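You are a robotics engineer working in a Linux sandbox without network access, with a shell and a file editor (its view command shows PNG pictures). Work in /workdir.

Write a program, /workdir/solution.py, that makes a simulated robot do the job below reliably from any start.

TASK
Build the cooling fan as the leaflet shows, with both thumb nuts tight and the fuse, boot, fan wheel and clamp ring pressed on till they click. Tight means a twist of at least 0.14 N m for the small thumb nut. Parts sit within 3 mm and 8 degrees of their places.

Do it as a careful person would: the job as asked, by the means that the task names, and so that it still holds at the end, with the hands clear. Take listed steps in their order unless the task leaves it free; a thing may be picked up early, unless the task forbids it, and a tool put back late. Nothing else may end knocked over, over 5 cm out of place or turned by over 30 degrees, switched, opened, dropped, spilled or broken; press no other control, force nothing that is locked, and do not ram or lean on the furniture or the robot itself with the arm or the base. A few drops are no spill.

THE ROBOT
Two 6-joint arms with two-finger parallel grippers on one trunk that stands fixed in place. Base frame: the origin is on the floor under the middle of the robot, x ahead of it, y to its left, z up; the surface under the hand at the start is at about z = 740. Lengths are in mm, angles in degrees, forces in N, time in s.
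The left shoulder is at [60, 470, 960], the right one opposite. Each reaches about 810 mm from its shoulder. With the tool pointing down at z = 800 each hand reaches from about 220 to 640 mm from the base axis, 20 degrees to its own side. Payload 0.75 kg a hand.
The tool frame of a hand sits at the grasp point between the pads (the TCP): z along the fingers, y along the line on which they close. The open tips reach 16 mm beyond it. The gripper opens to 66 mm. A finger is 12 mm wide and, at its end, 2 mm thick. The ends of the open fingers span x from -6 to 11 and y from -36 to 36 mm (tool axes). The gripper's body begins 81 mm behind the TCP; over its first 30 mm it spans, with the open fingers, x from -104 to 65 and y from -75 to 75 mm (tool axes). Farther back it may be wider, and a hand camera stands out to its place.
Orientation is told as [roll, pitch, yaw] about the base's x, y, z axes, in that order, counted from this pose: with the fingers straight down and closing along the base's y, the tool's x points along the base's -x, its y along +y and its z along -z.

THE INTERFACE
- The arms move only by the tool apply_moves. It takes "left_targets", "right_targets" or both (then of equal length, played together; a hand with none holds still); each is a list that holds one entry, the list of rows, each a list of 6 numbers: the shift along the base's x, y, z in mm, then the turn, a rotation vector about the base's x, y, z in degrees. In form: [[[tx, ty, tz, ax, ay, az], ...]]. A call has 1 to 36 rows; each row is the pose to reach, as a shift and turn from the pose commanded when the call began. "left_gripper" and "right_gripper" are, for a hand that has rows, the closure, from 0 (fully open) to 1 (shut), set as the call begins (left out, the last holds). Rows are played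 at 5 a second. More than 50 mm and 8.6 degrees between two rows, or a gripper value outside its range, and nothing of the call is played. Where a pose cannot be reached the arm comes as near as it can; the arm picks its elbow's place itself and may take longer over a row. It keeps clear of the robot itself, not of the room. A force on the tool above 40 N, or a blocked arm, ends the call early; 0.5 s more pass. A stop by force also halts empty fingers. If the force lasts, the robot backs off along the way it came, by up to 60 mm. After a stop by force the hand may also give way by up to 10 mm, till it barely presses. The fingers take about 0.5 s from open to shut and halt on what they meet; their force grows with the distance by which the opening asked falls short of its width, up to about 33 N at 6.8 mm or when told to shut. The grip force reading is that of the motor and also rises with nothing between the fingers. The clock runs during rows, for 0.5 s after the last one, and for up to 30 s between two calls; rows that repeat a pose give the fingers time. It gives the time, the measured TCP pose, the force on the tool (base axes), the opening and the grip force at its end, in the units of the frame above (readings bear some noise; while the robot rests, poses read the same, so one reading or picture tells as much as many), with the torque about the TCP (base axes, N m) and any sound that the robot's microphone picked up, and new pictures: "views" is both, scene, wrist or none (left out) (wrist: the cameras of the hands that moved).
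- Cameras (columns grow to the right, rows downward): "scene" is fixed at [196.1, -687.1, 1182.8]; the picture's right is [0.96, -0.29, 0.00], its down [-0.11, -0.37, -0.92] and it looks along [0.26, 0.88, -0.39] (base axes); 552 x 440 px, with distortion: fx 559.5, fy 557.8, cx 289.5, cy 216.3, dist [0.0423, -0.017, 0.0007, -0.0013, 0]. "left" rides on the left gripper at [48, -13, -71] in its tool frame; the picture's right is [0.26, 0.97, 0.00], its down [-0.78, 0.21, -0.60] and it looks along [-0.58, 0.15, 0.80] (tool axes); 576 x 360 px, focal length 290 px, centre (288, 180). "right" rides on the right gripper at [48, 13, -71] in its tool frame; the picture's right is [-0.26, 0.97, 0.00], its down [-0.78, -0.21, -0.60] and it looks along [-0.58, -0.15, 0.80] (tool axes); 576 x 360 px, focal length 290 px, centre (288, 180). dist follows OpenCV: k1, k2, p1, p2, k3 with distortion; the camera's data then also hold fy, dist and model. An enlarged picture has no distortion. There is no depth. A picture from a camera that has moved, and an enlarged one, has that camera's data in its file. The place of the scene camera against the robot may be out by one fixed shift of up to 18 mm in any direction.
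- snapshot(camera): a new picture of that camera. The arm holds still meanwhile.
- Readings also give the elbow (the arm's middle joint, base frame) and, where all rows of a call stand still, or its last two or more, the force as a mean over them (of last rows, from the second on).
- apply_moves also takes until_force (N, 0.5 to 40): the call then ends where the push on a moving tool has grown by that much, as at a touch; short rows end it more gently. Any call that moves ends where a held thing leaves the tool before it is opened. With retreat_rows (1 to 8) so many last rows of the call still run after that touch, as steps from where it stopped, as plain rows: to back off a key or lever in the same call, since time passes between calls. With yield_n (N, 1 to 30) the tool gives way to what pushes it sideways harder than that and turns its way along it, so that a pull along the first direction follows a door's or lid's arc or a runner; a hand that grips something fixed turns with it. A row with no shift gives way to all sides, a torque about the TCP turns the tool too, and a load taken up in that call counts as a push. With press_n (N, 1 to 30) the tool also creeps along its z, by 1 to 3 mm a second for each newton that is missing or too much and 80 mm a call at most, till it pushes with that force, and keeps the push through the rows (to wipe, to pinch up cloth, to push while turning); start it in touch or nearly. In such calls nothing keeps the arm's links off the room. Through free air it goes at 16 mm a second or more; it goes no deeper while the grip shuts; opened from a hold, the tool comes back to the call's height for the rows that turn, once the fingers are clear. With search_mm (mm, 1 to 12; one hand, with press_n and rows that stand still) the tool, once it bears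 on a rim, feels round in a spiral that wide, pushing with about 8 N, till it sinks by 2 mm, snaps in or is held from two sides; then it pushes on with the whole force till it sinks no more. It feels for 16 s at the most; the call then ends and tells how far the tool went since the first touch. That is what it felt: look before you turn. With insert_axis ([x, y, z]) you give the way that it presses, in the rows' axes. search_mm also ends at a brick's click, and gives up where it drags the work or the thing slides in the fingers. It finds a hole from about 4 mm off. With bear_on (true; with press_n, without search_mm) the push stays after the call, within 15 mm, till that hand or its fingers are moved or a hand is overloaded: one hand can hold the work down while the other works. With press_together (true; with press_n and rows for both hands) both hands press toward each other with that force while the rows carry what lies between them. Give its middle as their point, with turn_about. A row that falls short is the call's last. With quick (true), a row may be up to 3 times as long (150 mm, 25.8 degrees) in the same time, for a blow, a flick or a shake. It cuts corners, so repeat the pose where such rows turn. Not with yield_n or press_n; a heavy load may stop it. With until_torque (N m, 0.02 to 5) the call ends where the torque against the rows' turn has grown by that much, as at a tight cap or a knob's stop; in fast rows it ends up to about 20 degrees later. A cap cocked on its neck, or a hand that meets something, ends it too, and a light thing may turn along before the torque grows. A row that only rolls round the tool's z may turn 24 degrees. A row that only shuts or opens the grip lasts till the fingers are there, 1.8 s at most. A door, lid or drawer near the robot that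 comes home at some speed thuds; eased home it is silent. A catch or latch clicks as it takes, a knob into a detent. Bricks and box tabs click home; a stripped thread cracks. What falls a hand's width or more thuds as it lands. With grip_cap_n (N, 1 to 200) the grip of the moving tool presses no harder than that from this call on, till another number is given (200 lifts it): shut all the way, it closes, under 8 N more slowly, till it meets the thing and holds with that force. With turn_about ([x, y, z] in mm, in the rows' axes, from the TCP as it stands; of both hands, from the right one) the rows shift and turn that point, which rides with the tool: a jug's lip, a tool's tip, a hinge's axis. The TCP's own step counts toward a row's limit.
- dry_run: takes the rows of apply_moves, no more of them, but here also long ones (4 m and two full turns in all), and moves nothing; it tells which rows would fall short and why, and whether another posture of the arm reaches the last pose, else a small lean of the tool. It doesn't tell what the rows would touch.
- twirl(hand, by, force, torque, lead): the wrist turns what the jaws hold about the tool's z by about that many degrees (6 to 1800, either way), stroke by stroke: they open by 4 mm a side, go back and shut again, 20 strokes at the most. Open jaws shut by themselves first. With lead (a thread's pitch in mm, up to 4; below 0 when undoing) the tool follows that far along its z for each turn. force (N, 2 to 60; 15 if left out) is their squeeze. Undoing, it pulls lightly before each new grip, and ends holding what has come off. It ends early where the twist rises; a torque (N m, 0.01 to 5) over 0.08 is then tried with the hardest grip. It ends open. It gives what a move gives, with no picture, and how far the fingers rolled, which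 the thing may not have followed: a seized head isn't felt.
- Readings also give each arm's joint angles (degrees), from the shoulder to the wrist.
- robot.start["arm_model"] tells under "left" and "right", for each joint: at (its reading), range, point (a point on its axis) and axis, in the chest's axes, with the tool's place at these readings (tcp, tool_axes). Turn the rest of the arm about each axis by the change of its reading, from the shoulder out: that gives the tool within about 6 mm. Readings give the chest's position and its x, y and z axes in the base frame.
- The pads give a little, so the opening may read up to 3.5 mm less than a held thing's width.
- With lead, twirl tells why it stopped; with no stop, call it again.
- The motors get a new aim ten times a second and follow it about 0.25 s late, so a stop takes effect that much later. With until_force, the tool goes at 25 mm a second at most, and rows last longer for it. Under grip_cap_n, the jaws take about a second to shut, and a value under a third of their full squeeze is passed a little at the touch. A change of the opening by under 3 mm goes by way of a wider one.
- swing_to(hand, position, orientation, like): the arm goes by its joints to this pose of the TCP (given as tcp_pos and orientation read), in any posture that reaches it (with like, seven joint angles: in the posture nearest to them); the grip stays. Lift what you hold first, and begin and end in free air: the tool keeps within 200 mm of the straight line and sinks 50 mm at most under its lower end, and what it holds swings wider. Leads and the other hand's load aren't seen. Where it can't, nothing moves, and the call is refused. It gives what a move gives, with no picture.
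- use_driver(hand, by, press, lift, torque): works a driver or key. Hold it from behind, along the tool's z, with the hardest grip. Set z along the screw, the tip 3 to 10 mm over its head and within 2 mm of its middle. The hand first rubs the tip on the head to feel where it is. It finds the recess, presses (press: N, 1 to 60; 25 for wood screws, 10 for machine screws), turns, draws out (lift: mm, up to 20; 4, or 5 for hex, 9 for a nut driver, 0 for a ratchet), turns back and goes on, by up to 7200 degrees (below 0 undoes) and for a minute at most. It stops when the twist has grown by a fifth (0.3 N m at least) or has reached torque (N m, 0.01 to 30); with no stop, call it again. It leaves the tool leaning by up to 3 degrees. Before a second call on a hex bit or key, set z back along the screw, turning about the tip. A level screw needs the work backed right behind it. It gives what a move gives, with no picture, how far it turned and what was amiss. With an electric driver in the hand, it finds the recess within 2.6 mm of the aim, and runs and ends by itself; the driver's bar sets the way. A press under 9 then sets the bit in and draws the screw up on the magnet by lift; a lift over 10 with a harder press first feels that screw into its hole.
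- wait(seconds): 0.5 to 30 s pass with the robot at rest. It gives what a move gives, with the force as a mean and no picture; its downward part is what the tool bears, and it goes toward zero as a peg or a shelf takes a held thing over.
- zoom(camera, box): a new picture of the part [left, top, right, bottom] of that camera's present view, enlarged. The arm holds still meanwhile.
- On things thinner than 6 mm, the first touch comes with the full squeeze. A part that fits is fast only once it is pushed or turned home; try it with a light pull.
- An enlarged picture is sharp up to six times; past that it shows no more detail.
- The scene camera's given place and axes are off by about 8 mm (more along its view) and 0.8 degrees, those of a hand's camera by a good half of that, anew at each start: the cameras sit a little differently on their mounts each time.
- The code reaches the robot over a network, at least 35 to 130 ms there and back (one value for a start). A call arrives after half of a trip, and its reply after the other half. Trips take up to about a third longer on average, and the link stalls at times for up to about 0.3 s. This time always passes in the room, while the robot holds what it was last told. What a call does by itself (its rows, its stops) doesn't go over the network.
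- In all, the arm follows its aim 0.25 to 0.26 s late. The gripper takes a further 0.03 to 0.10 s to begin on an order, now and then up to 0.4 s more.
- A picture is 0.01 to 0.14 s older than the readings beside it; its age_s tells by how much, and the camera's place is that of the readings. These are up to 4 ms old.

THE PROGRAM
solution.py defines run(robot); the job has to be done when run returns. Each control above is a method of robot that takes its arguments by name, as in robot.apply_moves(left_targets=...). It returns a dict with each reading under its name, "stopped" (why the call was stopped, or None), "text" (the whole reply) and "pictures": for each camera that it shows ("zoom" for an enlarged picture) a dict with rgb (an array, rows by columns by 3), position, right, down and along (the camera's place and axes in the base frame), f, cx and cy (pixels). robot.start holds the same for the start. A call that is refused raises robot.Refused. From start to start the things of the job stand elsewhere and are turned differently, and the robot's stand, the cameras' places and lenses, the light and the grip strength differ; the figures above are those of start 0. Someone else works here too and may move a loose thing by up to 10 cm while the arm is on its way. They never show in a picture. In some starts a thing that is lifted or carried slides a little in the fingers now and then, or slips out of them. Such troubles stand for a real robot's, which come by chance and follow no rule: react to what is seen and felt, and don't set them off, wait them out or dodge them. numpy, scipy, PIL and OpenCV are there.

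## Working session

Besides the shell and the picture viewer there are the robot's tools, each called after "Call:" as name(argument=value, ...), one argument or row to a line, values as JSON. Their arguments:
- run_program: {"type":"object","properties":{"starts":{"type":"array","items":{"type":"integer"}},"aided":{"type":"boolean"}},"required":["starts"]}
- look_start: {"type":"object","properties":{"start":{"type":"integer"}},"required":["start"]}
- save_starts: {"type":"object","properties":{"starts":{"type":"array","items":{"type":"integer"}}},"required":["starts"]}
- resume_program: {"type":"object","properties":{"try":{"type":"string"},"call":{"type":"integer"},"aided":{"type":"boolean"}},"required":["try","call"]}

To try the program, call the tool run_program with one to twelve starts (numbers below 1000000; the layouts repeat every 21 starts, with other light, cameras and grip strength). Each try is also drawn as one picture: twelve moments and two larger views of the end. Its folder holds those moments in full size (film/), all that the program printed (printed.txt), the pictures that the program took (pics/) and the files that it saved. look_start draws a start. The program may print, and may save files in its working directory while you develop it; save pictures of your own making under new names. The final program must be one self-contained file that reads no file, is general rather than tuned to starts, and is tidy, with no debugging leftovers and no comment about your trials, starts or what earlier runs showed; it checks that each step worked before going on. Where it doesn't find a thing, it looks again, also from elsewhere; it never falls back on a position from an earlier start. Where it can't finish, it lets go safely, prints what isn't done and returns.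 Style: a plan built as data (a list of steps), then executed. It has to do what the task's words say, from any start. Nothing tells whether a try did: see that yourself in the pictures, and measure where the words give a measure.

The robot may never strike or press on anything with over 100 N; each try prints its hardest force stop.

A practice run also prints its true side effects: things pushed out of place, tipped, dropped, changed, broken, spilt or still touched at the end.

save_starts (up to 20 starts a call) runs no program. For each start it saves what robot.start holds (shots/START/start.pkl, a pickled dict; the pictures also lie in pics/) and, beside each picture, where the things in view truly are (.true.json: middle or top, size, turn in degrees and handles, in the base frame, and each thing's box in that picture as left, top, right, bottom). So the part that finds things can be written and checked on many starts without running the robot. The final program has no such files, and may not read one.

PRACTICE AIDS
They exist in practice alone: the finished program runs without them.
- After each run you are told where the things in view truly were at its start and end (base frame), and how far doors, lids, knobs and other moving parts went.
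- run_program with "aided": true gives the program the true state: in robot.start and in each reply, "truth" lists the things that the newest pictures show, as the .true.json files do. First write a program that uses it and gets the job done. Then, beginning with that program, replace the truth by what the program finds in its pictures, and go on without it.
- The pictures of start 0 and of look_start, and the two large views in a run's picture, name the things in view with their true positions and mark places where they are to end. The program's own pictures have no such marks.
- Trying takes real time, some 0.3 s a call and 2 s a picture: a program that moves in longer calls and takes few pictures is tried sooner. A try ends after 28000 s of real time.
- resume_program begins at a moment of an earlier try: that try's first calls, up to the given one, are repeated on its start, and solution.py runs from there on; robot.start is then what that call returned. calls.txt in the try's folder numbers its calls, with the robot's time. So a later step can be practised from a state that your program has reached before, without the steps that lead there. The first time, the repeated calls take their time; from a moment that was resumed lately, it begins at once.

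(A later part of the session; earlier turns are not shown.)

```bash
cd /workdir; cat src/10_geom.py src/20_shape.py src/30_parts.py
```

```text
import copy
import functools
import itertools
from dataclasses import dataclass, field, replace

import cv2
import numpy as np
from scipy.linalg import block_diag
from scipy.spatial import ConvexHull, cKDTree
from scipy.spatial.transform import Rotation

# ---------------------------------------------------------------------------
# Poses: 4 x 4 matrices, in mm and degrees
# ---------------------------------------------------------------------------

UP = np.array([0.0, 0.0, 1.0])


def unit(v):
    v = np.asarray(v, float)
    return v / (np.linalg.norm(v, axis=-1, keepdims=True) + 1e-12)


def norm(v):
    return float(np.linalg.norm(v))


def wrap(angle, period=360.0):
    return (angle + period / 2) % period - period / 2


def heading(v):
    return float(np.degrees(np.arctan2(v[1], v[0])))


def angle_between(a, b):
    return float(np.degrees(np.arccos(np.clip(unit(a) @ unit(b), -1, 1))))


def shift(x, y=None, z=None):
    pose = np.eye(4)
    pose[:3, 3] = x if y is None else (x, y, z)
    return pose


def turn(x, y=None, z=None):
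    """The pose that turns by a rotation vector."""
    pose = np.eye(4)
    pose[:3, :3] = cv2.Rodrigues(np.radians(np.array(x if y is None else (x, y, z), float)))[0]
    return pose


def rotvec(pose):
    return Rotation.from_matrix(pose[:3, :3]).as_rotvec(degrees=True)


def inv(pose):
    out = np.eye(4)
    out[:3, :3] = pose[:3, :3].T
    out[:3, 3] = -pose[:3, 3] @ pose[:3, :3]
    return out


def apply(pose, points):
    return np.asarray(points, float) @ pose[:3, :3].T + pose[:3, 3]


def placed(pose, position):
    out = pose.copy()
    out[:3, 3] = position
    return out


def nudged(pose, step):
    """The pose shifted by step[:3] and turned about its own origin by step[3:]."""
    return placed(turn(step[3:]) @ pose, pose[:3, 3] + step[:3])


def difference(goal, pose):
    """The step that nudges pose into goal."""
    return np.r_[goal[:3, 3] - pose[:3, 3], rotvec(goal @ inv(pose))]


def swing(a, b):
    """The smallest turn that takes direction a to direction b."""
    axis = np.cross(a, b)
    return turn(unit(axis if norm(axis) > 1e-9 else np.cross(a, [0.6, 0.8, 0.0])) * angle_between(a, b))


def upright(pose, z):
    return shift(*pose[:2, 3], z) @ turn(0, 0, heading(pose[:3, 0]))


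def tilt_of(pose):
    return angle_between(pose[:3, 2], UP)


# ---------------------------------------------------------------------------
# Solid models, built from upright tubes and convex blocks
# ---------------------------------------------------------------------------

@dataclass
class Piece:
    """An edge row is: point, tangent, the two face normals, rounding, length."""
    edges: np.ndarray
    skin: np.ndarray = field(default_factory=lambda: np.zeros((0, 6)))
    colour: str = ""
    tube: tuple = None
    planes: np.ndarray = None
    slack: float = 0.15
    corners: np.ndarray = field(default_factory=lambda: np.zeros((0, 3)))

    def slid(self, pose):
        """The piece after a shift and a turn that keep it upright."""
        turning, edges = pose[:3, :3].T, self.edges
        return replace(self, edges=np.c_[apply(pose, edges[:, :3]), edges[:, 3:12] @ np.kron(np.eye(3), turning), edges[:, 12:]],
                       skin=np.c_[apply(pose, self.skin[:, :3]), self.skin[:, 3:] @ turning],
                       tube=self.tube and (*apply(pose, (*self.tube[:2], 0))[:2], *self.tube[2:]),
                       planes=None if self.planes is None else self.planes @ inv(pose))


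def edge_rows(points, tangents, first, second, rounding, length):
    rows = np.zeros((len(points), 14))
    rows[:, :3], rows[:, 3:6], rows[:, 6:9], rows[:, 9:12] = points, tangents, first, second
    rows[:, 12], rows[:, 13] = rounding, length
    return rows


def spread(a, b, step):
    """Evenly spaced points between a and b, and their spacing."""
    a, b = np.asarray(a, float), np.asarray(b, float)
    count = max(1, int(norm(b - a) / step + 0.37))
    return a + np.multiply.outer((np.arange(count) + 0.5) / count, b - a), norm(b - a) / count


def line(a, b, first=(0, 0, 0), second=(0, 0, 0), rounding=0.0, step=1.0):
    """A straight edge; without face normals it shows from every side."""
    points, length = spread(a, b, step)
    tangent = unit(np.subtract(b, a))
    if np.cross(first, second) @ tangent < 0:
        tangent = -tangent
    return edge_rows(points, tangent, first, second, rounding, length)


def spokes(radius, step):
    count = max(10, int(2 * np.pi * radius / step))
    angles = np.arange(count) * 2 * np.pi / count
    return np.c_[np.cos(angles), np.sin(angles), np.zeros(count)]


def circle(at, radius, z, first, second, rounding, step):
    """A round edge; the face normals are given as (outward, upward)."""
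    out = spokes(radius + rounding, step)
    first, second = (unit(out * n[0] + UP * n[1]) for n in (first, second))
    return edge_rows(out * radius + (*at, z), unit(np.cross(first, second)), first, second,
                     rounding, 2 * np.pi * (radius + rounding) / len(out))


def tube(radius, low, high, colour, at=(0, 0), bore=0.0, mouth=(0, 0), rounding=(0, 0), step=1.0):
    """An upright cylinder; mouth is the bore's chamfer, at the foot and at the top."""
    ends = (*at, low + rounding[0]), (*at, high - rounding[1])
    edges = [line(*ends, rounding=radius, step=step), line(*ends[::-1], rounding=radius, step=step)]
    out = spokes(radius, 3 * step)
    skin = [np.c_[out * radius + (*at, z), out] for z in spread(low, high, 3 * step)[0]]
    for z, side, chamfer, corner in zip((low, high), (-1, 1), mouth, rounding):
        edges.append(circle(at, radius - corner, z - side * corner, (1, 0), (0, side), corner, step))
        if bore:
            edges.append(circle(at, bore + chamfer, z, (-0.01, side), (0, side), 0, step))
        for r in spread(bore + chamfer, radius, 3 * step)[0]:
            out = spokes(r, 3 * step)
            skin.append(np.c_[out * r + (*at, z), out * 0 + UP * side])
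    return Piece(np.vstack(edges), np.vstack(skin), colour, tube=(*at, radius, bore, low, high),
                 slack=0.15 + 0.3 * max(rounding))


def block(xs, ys, zs, colour, rounding=0.0, step=1.0):
    spans, axes = np.sort(np.array([xs, ys, zs], float)), np.eye(3)
    core = spans + (rounding, -rounding)
    edges, skin, planes = [], [], []
    for i, j, k in ((0, 1, 2), (1, 2, 0), (2, 0, 1)):
        for a, b in itertools.product((0, 1), repeat=2):
            foot = axes[j] * core[j, a] + axes[k] * core[k, b]
            edges.append(line(foot + axes[i] * core[i, 0], foot + axes[i] * core[i, 1],
                              axes[j] * (2 * a - 1), axes[k] * (2 * b - 1), rounding, step))
        face = np.array([axes[j] * u + axes[k] * v for u in spread(*spans[j], 3 * step)[0]
                         for v in spread(*spans[k], 3 * step)[0]])
        for a in (0, 1):
            normal = axes[i] * (2 * a - 1)
            planes.append([*normal, -spans[i, a] * (2 * a - 1)])
            skin.append(np.c_[face + axes[i] * spans[i, a], face * 0 + normal])
    return Piece(np.vstack(edges), np.vstack(skin), colour, planes=np.array(planes), slack=0.15 + 0.3 * rounding)


def hull(corners, slack=0.15):
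    """A convex solid that only hides and blocks things."""
    planes = ConvexHull(np.array(corners, float)).equations
    distinct = np.unique(planes.round(3), axis=0, return_index=True)[1]
    return Piece(np.zeros((0, 14)), planes=planes[distinct], slack=slack, corners=np.array(corners, float))


class Shape:
    def __init__(self, *pieces):
        self.pieces = pieces
        self.tubes = np.array([(*p.tube, p.slack) for p in pieces if p.tube]).reshape(-1, 7)
        self.hulls = [p for p in pieces if p.planes is not None]
        self.edges = np.vstack([p.edges for p in pieces])
        skin = np.vstack([p.skin for p in pieces])
        outside = self.distance(skin[:, :3] + 0.3 * skin[:, 3:]) > 0
        self.skin = skin[outside]
        self.colours = np.concatenate([[p.colour] * len(p.skin) for p in pieces])[outside]
        rims = self.edges[:, :3] + unit(self.edges[:, 6:9] + self.edges[:, 9:12]) * self.edges[:, 12:13]
        self.cloud = np.vstack([self.skin[:, :3], rims[::2], *[p.corners for p in pieces]])
        self.middle = (self.cloud.min(0) + self.cloud.max(0)) / 2
        self.radius = np.linalg.norm(self.cloud - self.middle, axis=1).max()

    def distance(self, points):
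        """Roughly how far points lie outside the solid."""
        best = np.full(points.shape[:-1], 1e3)
        for x, y, radius, bore, low, high, _ in self.tubes:
            r, z = np.hypot(points[..., 0] - x, points[..., 1] - y), points[..., 2]
            wall = np.maximum(r - radius, bore - r) if bore else r - radius
            best = np.minimum(best, np.maximum(wall, np.maximum(low - z, z - high)))
        for piece in self.hulls:
            sides = piece.planes[:, :3] @ points.reshape(-1, 3).T + piece.planes[:, 3:]
            best = np.minimum(best, sides.max(0).reshape(best.shape))
        return best

    def hides(self, points, eye):
        """Which points the solid hides from the eye."""
        rays = eye - points + 1e-7
        hidden = np.zeros(len(points), bool)
        if len(self.tubes):
            x, y, radius, bore, low, high, slack = self.tubes.T[:, :, None]
            px, py = points[:, 0] - x, points[:, 1] - y
            a, b, c = rays[:, 0] ** 2 + rays[:, 1] ** 2, px * rays[:, 0] + py * rays[:, 1], px * px + py * py
            root = np.sqrt(np.maximum(b * b - a * (c - (radius - slack) ** 2), 0))
            foot, top = (low + slack - points[:, 2]) / rays[:, 2], (high - slack - points[:, 2]) / rays[:, 2]
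            enter = np.maximum(np.maximum((-b - root) / a, np.minimum(foot, top)), 0)
            leave = np.minimum(np.minimum((-b + root) / a, np.maximum(foot, top)), 1)
            widest = np.maximum(c + enter * (2 * b + a * enter), c + leave * (2 * b + a * leave))
            hidden |= ((enter < leave) & (widest > bore ** 2)).any(0)
        for piece in self.hulls:
            rate = piece.planes[:, :3] @ rays.T + 1e-9
            cross = -(piece.planes[:, :3] @ points.T + piece.planes[:, 3:] + piece.slack) / rate
            enter = np.where(rate < 0, cross, 0).max(0, initial=0)
            hidden |= enter < np.where(rate > 0, cross, 1).min(0, initial=1)
        return hidden

    def outline(self, eye, stride=1):
        """The edges as seen from the eye: points, tangents, lengths, which are contours, which show."""
        edges = self.edges[::stride]
        view = unit(eye - edges[:, :3])
        tangents, first, second = edges[:, 3:6], edges[:, 6:9], edges[:, 9:12]
        front = ((first * view).sum(1) > 0) | ~first.any(1)
        back = (second * view).sum(1) > 0
        contour = front != back
        sideways = unit(np.cross(tangents, view)) * np.where(front, 1, -1)[:, None]
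        points = edges[:, :3] + np.where(contour[:, None], sideways, unit(first + second)) * edges[:, 12:13]
        shows = front | back
        shows[shows] = ~self.hides(points[shows], eye)
        return points, tangents, edges[:, 13] * stride, contour, shows


# ---------------------------------------------------------------------------
# The kit. Its frame has the origin under the middle of the fan's base, on the board
# ---------------------------------------------------------------------------

SIDES = (1, -1)
TABLE = -12.0
AXIS_X, STUD_Y, STUD_TOP = -12.0, 32.0, 85.0
BOARD_X, BOARD_Y = (-147.0, 134.0), (-280.5, 280.5)
ROTOR_HOLDER = (68.5, 122.5)


def marking(at, radius, z):
    """A ring that is drawn on a level face."""
    return Piece(circle(at, radius, z, (-0.01, 1), (0, 1), 0, 1.0))


def base():
    studs = [(AXIS_X, side * STUD_Y) for side in SIDES]
    return Shape(
        block((-65, 65), (-75, 75), (2, 14), "slate", 0.3, step=3),
        block((-42.2, 50.2), (-55.1, 55.1), (12, 18), "cream", step=3),
        block((20, 34), (-11.8, 11.8), (17, 32), "cream", step=2),
        *[tube(2.25, 18, 70, "steel", at, step=1.5) for at in studs],
        *[tube(2.5, 70, STUD_TOP, "steel", at, rounding=(0, 0.8)) for at in studs],
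        *[tube(3.5, 12, 15.5, "steel", (56 * a, 66 * b), step=2) for a in SIDES for b in SIDES])


def board():
    mat = [(x, y, -0.3) for x, y in ((-144.5, -278.2), (132, -278.2), (132, 278.2), (-144.5, 278.2))]
    return Shape(
        block(BOARD_X, BOARD_Y, (TABLE - 0.5, -0.3), "green", 1.5, step=6),
        Piece(np.vstack([line(mat[i - 1], mat[i], step=6) for i in range(4)])),
        *[block((16.5, 87.5), (y - 4, y + 4), (0, 9), "wood", step=2) for y in (186, 236)],
        tube(7.7, 0, 10, "wood", ROTOR_HOLDER, bore=2.8, step=1.5),
        tube(2.4, 0, 12, "wood", (59, -201), step=1.5))


BASE, BOARD = base(), board()


def bracket(colour, legs, bar, boss, cone):
    return Shape(
        *[tube(7.5, 0, legs, colour, (0, side * STUD_Y), bore=2.8, rounding=(0.5, 0.5)) for side in SIDES],
        *[block((-6, 6), (6 * side, 28 * side), bar, colour, 0.8) for side in SIDES],
        tube(9.4, *boss, colour, bore=2.7, mouth=(0, cone), rounding=(0.5, 0.5)))


def stator():
    pieces = [block((-20, 20), (-40, 40), (0, 16), "iron", step=1.5), marking((0, 0), 15.7, 16),
              block((24, 51), (-17, 17), (-6.5, 22.5), "copper", 3, step=1.5),
              block((29, 47), (-18, 18), (22, 24), "cream", step=1.5)]
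    for side in SIDES:
        pieces += [block((19, 46), (18 * side, 29 * side), (0, 16), "iron", step=1.5),
                   block((21, 54), (17.3 * side, 19 * side), (-8, 24), "cream", step=1.5),
                   block((37.6, 38.4), (8.6 * side, 13.4 * side), (24, 31), "brass"),
                   marking((0, side * STUD_Y), 3, 16)]
    return Shape(*pieces)


def blade_points(blade, outward, across):
    """Points on a blade of the fan wheel; outward and across run from 0 to 1."""
    outward, across = (grid.ravel() for grid in np.meshgrid(outward, across))
    angle = np.radians(72 * blade + (4.8 * outward - 34.8) * (1 - across) + (13.9 + 16.1 * outward) * across)
    radius = 9 + 43 * outward
    return np.c_[radius * np.cos(angle), radius * np.sin(angle), 3.1 + 12 * across]


def wheel():
    pieces = [tube(9, 0, 30, "cream", rounding=(0, 0.4)), tube(5.7, 29, 41, "cream", rounding=(0, 0.8))]
    steps = np.linspace(0, 1, 17)
    for blade in range(5):
        rims = blade_points(blade, steps, 0), blade_points(blade, steps, 1), blade_points(blade, 1, steps)
        face = blade_points(blade, steps[1::2], steps[1::2])
        pieces.append(Piece(np.vstack([line(a, b, step=9) for rim in rims for a, b in zip(rim, rim[1:])]),
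                            np.c_[face, face * 0 + UP], "cream"))
        pieces += [hull(blade_points(blade, span, (0, 0.5, 1)), slack=0.25) for span in ((0, 0.4), (0.4, 1))]
    return Shape(*pieces)


def sleeve(radius, height, colour, bore, mouth):
    return Shape(tube(radius, 0, height, colour, bore=bore, mouth=(mouth, mouth), rounding=(0.6, 0.6), step=0.6))


def cap(colour):
    return Shape(block((-5.5, 5.5), (-5.5, 5.5), (0, 17), colour, 1, step=0.6))


@dataclass
class Pinch:
    """A place where the fingers can take a part, coming from one of some azimuths."""
    point: tuple
    width: float
    azimuths: tuple = (0,)
    cost: float = 0.0
    depth: float = 0.0


@dataclass(eq=False)
class Kind:
    """A kind of part. It looks the same in so many spins about its axis, and can lie at these tilts."""
    name: str
    shape: Shape
    spins: int
    tilts: tuple
    pinches: list
    reversible: bool = False

    def flips(self):
        return [np.eye(4), shift(2 * self.shape.middle[2] * UP) @ turn(0, 180, 0)][:1 + self.reversible]

    def twins(self):
        return np.array([flip @ turn(0, 0, 360 * k / self.spins) for flip in self.flips for k in range(self.spins)])

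    def twin(self, pose, like):
        """Of the poses in which the part looks the same, the one that is turned most like another."""
        pose = min((pose @ flip for flip in self.flips), key=lambda twin: angle_between(twin[:3, 2], like[:3, 2]))
        between = pose[:3, :3].T @ like[:3, :3]
        spin = heading((between[0, 0] + between[1, 1], between[1, 0] - between[0, 1]))
        return pose @ turn(0, 0, spin if self.spins == ROUND else spin - wrap(spin, 360 / self.spins))

    def lying(self, spot, yaw, tilt):
        """The pose of the part as it rests with its middle over a spot."""
        pose = turn(0, 0, yaw) @ turn(0, tilt, 0) @ shift(-self.shape.middle)
        return shift(*spot[:2], ground(np.array(spot)) - apply(pose, self.shape.cloud)[:, 2].min()) @ pose

    def grounded(self, pose, bench):
        """What the bench under a loose part tells of its pose."""
        cloud = apply(pose, self.shape.cloud)
        ups = [(turn(0, tilt, 0) @ twin)[2, :3] for tilt in self.tilts for twin in self.twins]
        up = min((pose[:3, :3] @ up for up in ups), key=lambda up: -up[2])
        floor = ground(cloud)
        level = np.ptp(floor) == 0 and bench.distance(np.c_[cloud[:, :2], floor + 4]).min() > 0
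        if level and angle_between(up, UP) < 6 and (self.spins != ROUND or abs(pose[2, 2]) > 0.9):
            middle = shift(apply(pose, self.shape.middle))
            pose = middle @ swing(up, UP) @ inv(middle) @ pose
            return Fit(shift(0, 0, floor[0] - apply(pose, self.shape.cloud)[:, 2].min()) @ pose,
                       information=sureness((99, 99, 0.8), (0.1, 0.1, 99)))
        height = min(cloud[:, 2].min() - TABLE, bench.distance(cloud).min())
        return Fit(shift(0, 0, -height) @ pose, information=sureness((99, 99, 0.8 if level else 1.5), 99))


def ground(points, margin=0.0):
    """The height of the board or the table under some points."""
    x, y = points[..., 0], points[..., 1]
    return np.where((x > BOARD_X[0] - margin) & (x < BOARD_X[1] + margin) & (abs(y) < BOARD_Y[1] + margin), 0.0, TABLE)


def boss_pinches(height):
    return [Pinch((0, 0, height), 18.8, {90 - skew, 90 + skew}, skew / 15) for skew in (0, 10, 20)]


ROUND = 24
CAP_PINCHES = [Pinch((0, 0, 11.5), 11), Pinch((0, 0, 11.5), 14.8, (45,), 2.0), Pinch((0, 0, 11.5), 14.5, (33, 57), 4.0)]
GROMMET = Kind("grommet", sleeve(8, 10, "black", 2.8, 1.0), ROUND, (0, 90), [Pinch((0, 0, 6.5), 16)], True)
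COLLAR = Kind("collar", sleeve(6.4, 8, "white", 2.8, 1.0), ROUND, (0, 90), [Pinch((0, 0, 5.7), 12.8)], True)
RING = Kind("clamp ring", sleeve(9.8, 9, "black", 5.9, 1.0), ROUND, (0, 90), [Pinch((0, 0, 6.2), 19.6)], True)
SILVER = Kind("silver bracket", bracket("steel", 12, (0, 8), (0, 10.5), 3.1), 2, (0, 90, 180), boss_pinches(6.7))
GOLD = Kind("gold bracket", bracket("gold", 18, (10, 18), (10, 21), 0), 2, (0, 90, 180), boss_pinches(16))
FUSE = Kind("fuse", cap("red"), 4, (0, 90, 180), CAP_PINCHES)
BOOT = Kind("boot", cap("blue"), 4, (0, 90, 180), CAP_PINCHES)
WHEEL = Kind("fan wheel", wheel(), 5, (0,), [Pinch((0, 0, 25), 18, range(0, 72, 12))])
STATOR = Kind("stator", stator(), 1, (11,), [
    Pinch((25.5, 0, 22.3), 38, (0, 180)), *[Pinch((0, side * 36.5, 11), 40, (90, -90), 3.0) for side in SIDES]])
ROTOR = Kind("rotor", Shape(tube(15, 10.4, 26.8, "iron", rounding=(0.8, 0.8)), marking((0, 0), 8.9, 26.8),
                            tube(2.4, 0, 82, "steel", rounding=(0.6, 0.6))),
             ROUND, (0, 90), [Pinch((0, 0, 40), 4.8, depth=2), Pinch((0, 0, 70), 4.8, depth=2)])
NUT = Kind("thumb nut", Shape(tube(11, 8.8, 18.7, "brass", bore=2.9, rounding=(0.8, 0.8), step=0.8),
                              tube(6.5, 0, 10, "brass", bore=2.9, mouth=(1.2, 0), rounding=(0.5, 0), step=0.8)),
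           ROUND, (0, 64, 90, 180), [Pinch((0, 0, 14.8), 22)])
KIT = {GROMMET: 2, SILVER: 1, STATOR: 1, ROTOR: 1, COLLAR: 1, GOLD: 1, NUT: 2, FUSE: 1, BOOT: 1, WHEEL: 1, RING: 1}
```

```bash
cd /workdir; cat src/35_hand.py src/40_vision.py
```

```text
# ---------------------------------------------------------------------------
# The robot's hand, in the tool frame, and the arm's kinematics
# ---------------------------------------------------------------------------

FULL_WIDTH = 66.0
FINGERTIP = np.array([3.5, 0.0, 15.8])
PADS = shift(3.5, 0.0, 13.0)
INNER_SLOPE = 0.1
TOOL_DOWN = turn(0, 180, 0)


def finger_section(width, side, back):
    """The four corners of a finger, so many mm behind its tip."""
    xs = -1.5 - 0.36 * back, 8.55 + 0.195 * back
    ys = width / 2 + INNER_SLOPE * back, width / 2 + min(1.4 + 0.453 * back, 21 + INNER_SLOPE * back)
    return np.array([(xs[i], side * ys[j], FINGERTIP[2] - back) for i, j in ((0, 0), (1, 0), (1, 1), (0, 1))])


def finger(width, side):
    tip, middle, root = (finger_section(width, side, back) for back in (0, 42, 55))
    faces = [unit(np.cross(middle[i] - tip[i], middle[(i + 1) % 4] - tip[i])) * side for i in range(4)]
    window = np.array([2.3, side * (width / 2 + INNER_SLOPE * 17.7), FINGERTIP[2] - 17.7])
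    edges = [line(tip[i], middle[i], faces[i - 1], faces[i]) for i in range(4)]
    edges += [line(tip[i], tip[i + 1], faces[i], UP) for i in (0, 2)]
    edges += [line(window, window + 24 * np.array([slope, side * INNER_SLOPE, -1]), faces[0], faces[0] + (0.01, 0, 0))
              for slope in (-0.36, 0.195)]
    return replace(hull([*tip, *root], slack=0.2), edges=np.vstack(edges))


def knuckle(width, side):
    profile = (-20, -39), (19, -39), (27, -46), (30, -52), (29, -61), (24, -81), (-18, -81), (-26, -58)
    return hull([(x, y, z) for x, z in profile for y in finger_section(width, side, FINGERTIP[2] - z)[1:3, 1]])


def box_hull(xs, ys, zs):
    return hull(list(itertools.product(xs, ys, zs)))


@functools.lru_cache(maxsize=256)
def fingers(width):
    return Shape(*[make(width, side) for make in (finger, knuckle) for side in SIDES])


@functools.lru_cache(maxsize=256)
def hand_shape(width, side):
    return Shape(
        *fingers(width).pieces,
        box_hull((-16, 22), (-76, 76), (-112, -78)),
        box_hull((20, 66), (-24 * side, -2 * side), (-94, -65)),
        box_hull((-105, -25), (-24, 24), (-150, -98)),
        box_hull((-34, 34), (-36, 36), (-230, -90)))


# Balls (x, y, z, radius) that enclose the hand.
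HAND_BALLS = np.array([(3, 28, -2, 25), (3, -28, -2, 25), (2, 35, -45, 38), (2, -35, -45, 38), (3, 48, -95, 40),
                       (3, -48, -95, 40), (45, 0, -80, 36), (-68, 0, -124, 50), (0, 0, -140, 52), (0, 0, -200, 55)], float)

UPPER_ARM, ELBOW_OFFSET, FOREARM, HAND_LENGTH = 305.85, 11.227, 300.0, 199.65


def forward(joints):
    """The tool's pose as seen from the shoulder."""
    waist, shoulder, elbow, roll, pitch, twist = joints
    return (turn(0, 0, waist) @ turn(0, shoulder + ELBOW_OFFSET, 0) @ shift(0, 0, UPPER_ARM)
            @ turn(0, elbow - ELBOW_OFFSET, 0) @ shift(0, 0, FOREARM)
            @ turn(0, 0, roll) @ turn(0, pitch, 0) @ turn(0, 0, twist) @ shift(0, 0, HAND_LENGTH))


def inverse(poses):
    """The joint angles for tool poses seen from the shoulder; the elbow comes out straight where they are too far."""
    x, y, z = np.moveaxis(poses[..., :3, 3] - HAND_LENGTH * poses[..., :3, 2], -1, 0)
    bend = np.arccos(np.clip((x * x + y * y + z * z - UPPER_ARM ** 2 - FOREARM ** 2) / (2 * UPPER_ARM * FOREARM), -1, 1))
    waist = np.arctan2(y, x)
    lean = np.arctan2(np.hypot(x, y), z) - np.arctan2(FOREARM * np.sin(bend), UPPER_ARM + FOREARM * np.cos(bend))
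    forearm = Rotation.from_euler("ZY", np.stack([waist, lean + bend], -1)).as_matrix()
    wrist = np.swapaxes(forearm, -1, -2) @ poses[..., :3, :3]
    angles = [waist, lean, bend, np.arctan2(wrist[..., 1, 2], wrist[..., 0, 2]),
              np.arccos(np.clip(wrist[..., 2, 2], -1, 1)), np.arctan2(wrist[..., 2, 1], -wrist[..., 2, 0])]
    return np.degrees(np.stack(angles, -1)) + (0, -ELBOW_OFFSET, ELBOW_OFFSET, 0, 0, 0)


def joint_rates(joints, point):
    """How a pose that rides with the tool shifts and turns, per degree of each joint."""
    here = forward(joints) @ point
    return np.array([difference(forward(joints + step) @ point, here) for step in 0.01 * np.eye(6)]).T / 0.01


# ---------------------------------------------------------------------------
# Fitting the models to the edges in pictures
# ---------------------------------------------------------------------------

BLACK_LEVEL = 45.0


class Picture:
    """A picture, with the pose of its camera and the solids that may hide things in it."""

    def __init__(self, raw, camera, screens=()):
        self.rgb = np.ascontiguousarray(raw["rgb"], np.uint8)
        self.focal = float(raw["f"])
        self.centre = np.array([raw["cx"], raw["cy"]], float) - 0.5
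        self.size = np.array(self.rgb.shape[1::-1])
        self.camera = camera
        self.screens = list(screens)
        self.smooth = cv2.GaussianBlur(self.rgb.astype(np.float32), (0, 0), 0.8)
        self.fields = {}

    @property
    def eye(self):
        return self.camera[:3, 3]

    def project(self, points):
        local = apply(inv(self.camera), points)
        return local[..., :2] / np.maximum(local[..., 2:], 1e-3) * self.focal + self.centre

    def scale(self, point):
        """Pixels per mm at a point."""
        return self.focal / max((point - self.eye) @ self.camera[:3, 2], 20.0)

    def rays(self, pixels):
        flat = (np.asarray(pixels, float) - self.centre) / self.focal
        return flat @ self.camera[:3, :2].T + self.camera[:3, 2]

    def on_level(self, pixels, z):
        rays = self.rays(pixels)
        return self.eye + rays * (z - self.eye[2]) / np.minimum(rays[..., 2:], -1e-3)

    def holds(self, pixels, margin=3):
        return ((pixels > margin) & (pixels < self.size - 1 - margin)).all(-1)

    def shows(self, points, screens=()):
        """Which points are in the picture and behind no screen."""
        shows = self.holds(self.project(points))
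        for shape, pose in [*self.screens, *screens]:
            back = inv(pose)
            shows[shows] = ~shape.hides(apply(back, points[shows]), apply(back, self.eye))
        return shows

    def colours(self, points):
        pixels = np.clip(self.project(points).round().astype(int), 0, self.size - 1)
        return self.rgb[pixels[:, 1], pixels[:, 0]].astype(float)

    def edge_field(self, shrink):
        """Edge strength times the doubled and fourfold edge direction, in a shrunk copy."""
        if shrink not in self.fields:
            small = cv2.resize(self.smooth, None, fx=1 / shrink, fy=1 / shrink, interpolation=cv2.INTER_AREA)
            small = 100 * np.log(small + BLACK_LEVEL)
            small = small - 0.7 * cv2.GaussianBlur(small, (0, 0), 2.5)
            gx, gy = (cv2.Scharr(small, cv2.CV_32F, *order) / 32 for order in ((1, 0), (0, 1)))
            cos, sin = (gx * gx - gy * gy).sum(2), (2 * gx * gy).sum(2)
            power = np.hypot(cos, sin) + 1e-6
            strength = power / (power + max(1.5, 8 * np.percentile(power[::3, ::3], 40)))
            cos, sin = cos / power, sin / power
            layers = np.dstack([cos, sin, 0.6 * (cos * cos - sin * sin), 1.2 * cos * sin]) * strength[..., None]
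            self.fields[shrink] = cv2.GaussianBlur(layers.astype(np.float32), (0, 0), 0.9)
        return self.fields[shrink]


@dataclass
class Trace:
    """The visible edge points of a model in one picture."""
    index: np.ndarray
    points: np.ndarray
    pixels: np.ndarray
    normals: np.ndarray
    spans: np.ndarray
    contour: np.ndarray
    share: float


def trace(shape, pose, picture, screens=(), stride=1, screened=True):
    points, tangents, lengths, contour, shows = shape.outline(apply(inv(pose), picture.eye), stride)
    whole = max(lengths[shows].sum(), 1e-6)
    if screened:
        shows[shows] = picture.shows(apply(pose, points[shows]), screens)
    points, steps = points[shows], tangents[shows] * lengths[shows, None]
    pixels = picture.project(apply(pose, points))
    along = (picture.project(apply(pose, points + 0.1 * steps)) - pixels) * 10
    return Trace(np.flatnonzero(shows), points, pixels, unit(along[:, ::-1] * (1, -1)),
                 np.linalg.norm(along, axis=1), contour[shows], lengths[shows].sum() / whole)


def edges_near(picture, drawn, reach, keep=4):
    """For each traced point, the offsets and strengths of the clearest edges along its normal."""
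    offsets = np.arange(-reach - 2, reach + 3, dtype=np.float32)
    along = drawn.normals[:, ::-1] * (1, -1) * np.clip(drawn.spans, 2, 12)[:, None]
    grid = (drawn.pixels[None, :, None] + drawn.normals[None, :, None] * offsets[:, None]
            + along[None, :, None] * np.linspace(-0.4, 0.4, 5)[:, None, None, None]).astype(np.float32)
    strips = cv2.remap(picture.smooth, grid.reshape(-1, len(offsets), 2), None, cv2.INTER_LINEAR,
                       borderMode=cv2.BORDER_REPLICATE).reshape(5, -1, len(offsets), 3)
    profile = strips.mean(0)
    slope = np.linalg.norm(profile[:, 2:] - profile[:, :-2], axis=2) / 2
    before, peak, after = slope[:, :-2], slope[:, 1:-1], slope[:, 2:]
    gain = 100 / (profile[:, 2:-2].mean(2) + BLACK_LEVEL)
    contrast = peak * gain
    skew = gain * np.linalg.norm(strips[4] - strips[0], axis=2)[:, 2:-2] / (0.8 * np.linalg.norm(along, axis=1)[:, None] + 1e-6)
    floor = max(1.6, 3.0 * np.percentile(contrast, 25)) if reach > 5 else 2.0
    strength = np.where((peak >= before) & (peak > after), contrast ** 2 / (contrast ** 2 + floor ** 2 + 3 * skew ** 2), 0)
    strength *= (contrast / (contrast.max(1, keepdims=True) + 1e-6)) ** 0.3
    where = offsets[2:-2] + np.clip(0.5 * (after - before) / np.maximum(2 * peak - before - after, 1e-6), -1, 1)
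    best = np.argsort(-strength, axis=1)[:, :keep]
    return np.take_along_axis(where, best, 1), np.take_along_axis(strength, best, 1)


def pixel_rates(picture, pose, drawn):
    """How far each traced point has moved along its normal, and its rate for a nudge of the pose."""
    points = apply(pose, drawn.points)
    local = apply(inv(picture.camera), points)
    flat = local[:, :2] / local[:, 2:]
    pull = np.c_[drawn.normals, -(drawn.normals * flat).sum(1)] * picture.focal / local[:, 2:] @ picture.camera[:3, :3].T
    moved = ((flat * picture.focal + picture.centre - drawn.pixels) * drawn.normals).sum(1)
    return moved, np.c_[pull, np.radians(np.cross(points - pose[:3, 3], pull))]


def sureness(mm, degrees, axes=None):
    """The information matrix of a pose that is known to within so many mm and degrees."""
    information = np.diag(1 / np.r_[np.ones(3) * mm, np.ones(3) * degrees] ** 2)
    if axes is None:
        return information
    both = np.kron(np.eye(2), axes[:3, :3])
    return both @ information @ both.T


@dataclass
class Fit:
    """A fitted pose: score is the share of the visible edges that were found, share that of the edges in view."""
    pose: np.ndarray
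    score: float = 0.0
    share: float = 0.0
    information: np.ndarray = None
    grown: float = 0.0


def best_fit(fits):
    return max(fits, key=lambda fit: fit.score, default=Fit(np.eye(4)))


def loosened(information, mm, degrees):
    return np.linalg.inv(np.linalg.inv(information) + np.linalg.inv(sureness(mm, degrees)))


def fused(first, second):
    information = first.information + second.information
    step = np.linalg.solve(information, second.information @ difference(second.pose, first.pose))
    return replace(first, pose=nudged(first.pose, step), information=information)


def refine(shape, pose, pictures, prior, slop=2.0, screens=(), anchor=None, stride=1, size_doubt=1e-4):
    """Pull the model onto the edges within about slop mm; prior tells how well anchor is known.

    In each picture the thing may seem larger or smaller than it is, by about the share size_doubt.
    """
    anchor = pose if anchor is None else anchor
    fit, grown = Fit(pose, information=prior), np.zeros(len(pictures))
    for blur in (slop, max(slop / 3, 0.25), 0.12):
        views = []
        for picture, which in zip(pictures, np.eye(len(pictures))):
            drawn = trace(shape, pose, picture, screens, stride)
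            if len(drawn.points) >= 6:
                scale = picture.scale(apply(pose, drawn.points.mean(0)))
                outward = drawn.pixels - picture.project(apply(pose, shape.middle))
                drawn.pixels = drawn.pixels + outward * (grown @ which)
                views.append((picture, drawn, scale, np.outer((outward * drawn.normals).sum(1), which),
                              *edges_near(picture, drawn, int(np.clip(2 * blur * scale, 4, 48)))))
        if not views:
            return Fit(pose, information=prior)
        for ease in (0.8, 0.6, 0.45, 0.33, 0.25):
            information = block_diag(prior, np.eye(len(grown)) / size_doubt ** 2)
            pull = np.r_[prior @ difference(anchor, pose), -grown / size_doubt ** 2]
            found = total = 1e-9
            for picture, drawn, scale, growth, where, strength in views:
                moved, rates = pixel_rates(picture, pose, drawn)
                rates, noise = np.c_[rates, growth], np.hypot(0.6, 0.1 * scale)
                misses = where - (moved + growth @ grown)[:, None]
                odds = strength ** 2 * np.exp(-0.5 * misses ** 2 / (noise ** 2 + (blur * ease * scale) ** 2))
                worth = np.minimum(drawn.spans / 6, 1) * np.where(drawn.contour, 1, 0.5)
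                weights = worth * odds.sum(1) / (odds.sum(1) + 0.15) / noise ** 2
                information += (rates.T * weights) @ rates
                pull += (rates.T * weights) @ ((odds * misses).sum(1) / (odds.sum(1) + 1e-9))
                found += worth @ (strength * np.exp(-0.5 * (misses / np.hypot(1.0, 0.25 * scale)) ** 2)).max(1)
                total += worth.sum()
            step = np.linalg.solve(information, pull)
            pose, grown = nudged(pose, step[:6]), grown + step[6:]
        fit = Fit(pose, found / max(total, 2.0), max(view[1].share for view in views),
                  np.linalg.inv(np.linalg.inv(information)[:6, :6]), grown[np.argmax(abs(grown))])
    return fit


def slide(shape, poses, picture, reach, grain, screens=(), stride=1, screened=True):
    """Slide each pose across the picture by up to reach mm to where its edges match best.

    The match is made at about grain mm a pixel. Gives (match, pose) pairs, the best first.
    """
    results = []
    scale = picture.scale(poses[0][:3, 3])
    shrink = 2 ** (max(0, round(2 * np.log2(scale * grain))) / 2)
    layers = picture.edge_field(shrink)
    margin = int(reach * scale / shrink) + 2
    for pose in poses:
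        drawn = trace(shape, pose, picture, screens, stride, screened)
        near = picture.holds(drawn.pixels, -margin * shrink)
        if near.sum() < 6:
            continue
        cells = ((drawn.pixels[near] + 0.5) / shrink).astype(int)
        low, high = cells.min(0), cells.max(0) + 1
        angle = 2 * np.arctan2(drawn.normals[near, 1], drawn.normals[near, 0])
        worth = (drawn.spans * np.where(drawn.contour, 1, 0.6))[near]
        stamp = np.zeros((*(high - low)[::-1], 4), np.float32)
        np.add.at(stamp, tuple((cells - low).T[::-1]),
                  np.c_[np.cos(angle), np.sin(angle), np.cos(2 * angle), np.sin(2 * angle)] * worth[:, None] / worth.sum())
        window = cv2.warpAffine(layers, np.c_[np.eye(2), margin - low], tuple(map(int, high - low + 2 * margin)),
                                flags=cv2.INTER_NEAREST)
        _, match, _, best = cv2.minMaxLoc(cv2.matchTemplate(window, stamp, cv2.TM_CCORR))
        step = (np.array(best) - margin) * shrink / picture.scale(apply(pose, drawn.points[near].mean(0)))
        results.append((match, shift(picture.camera[:3, :2] @ step) @ pose))
    return sorted(results, key=lambda result: -result[0])
```

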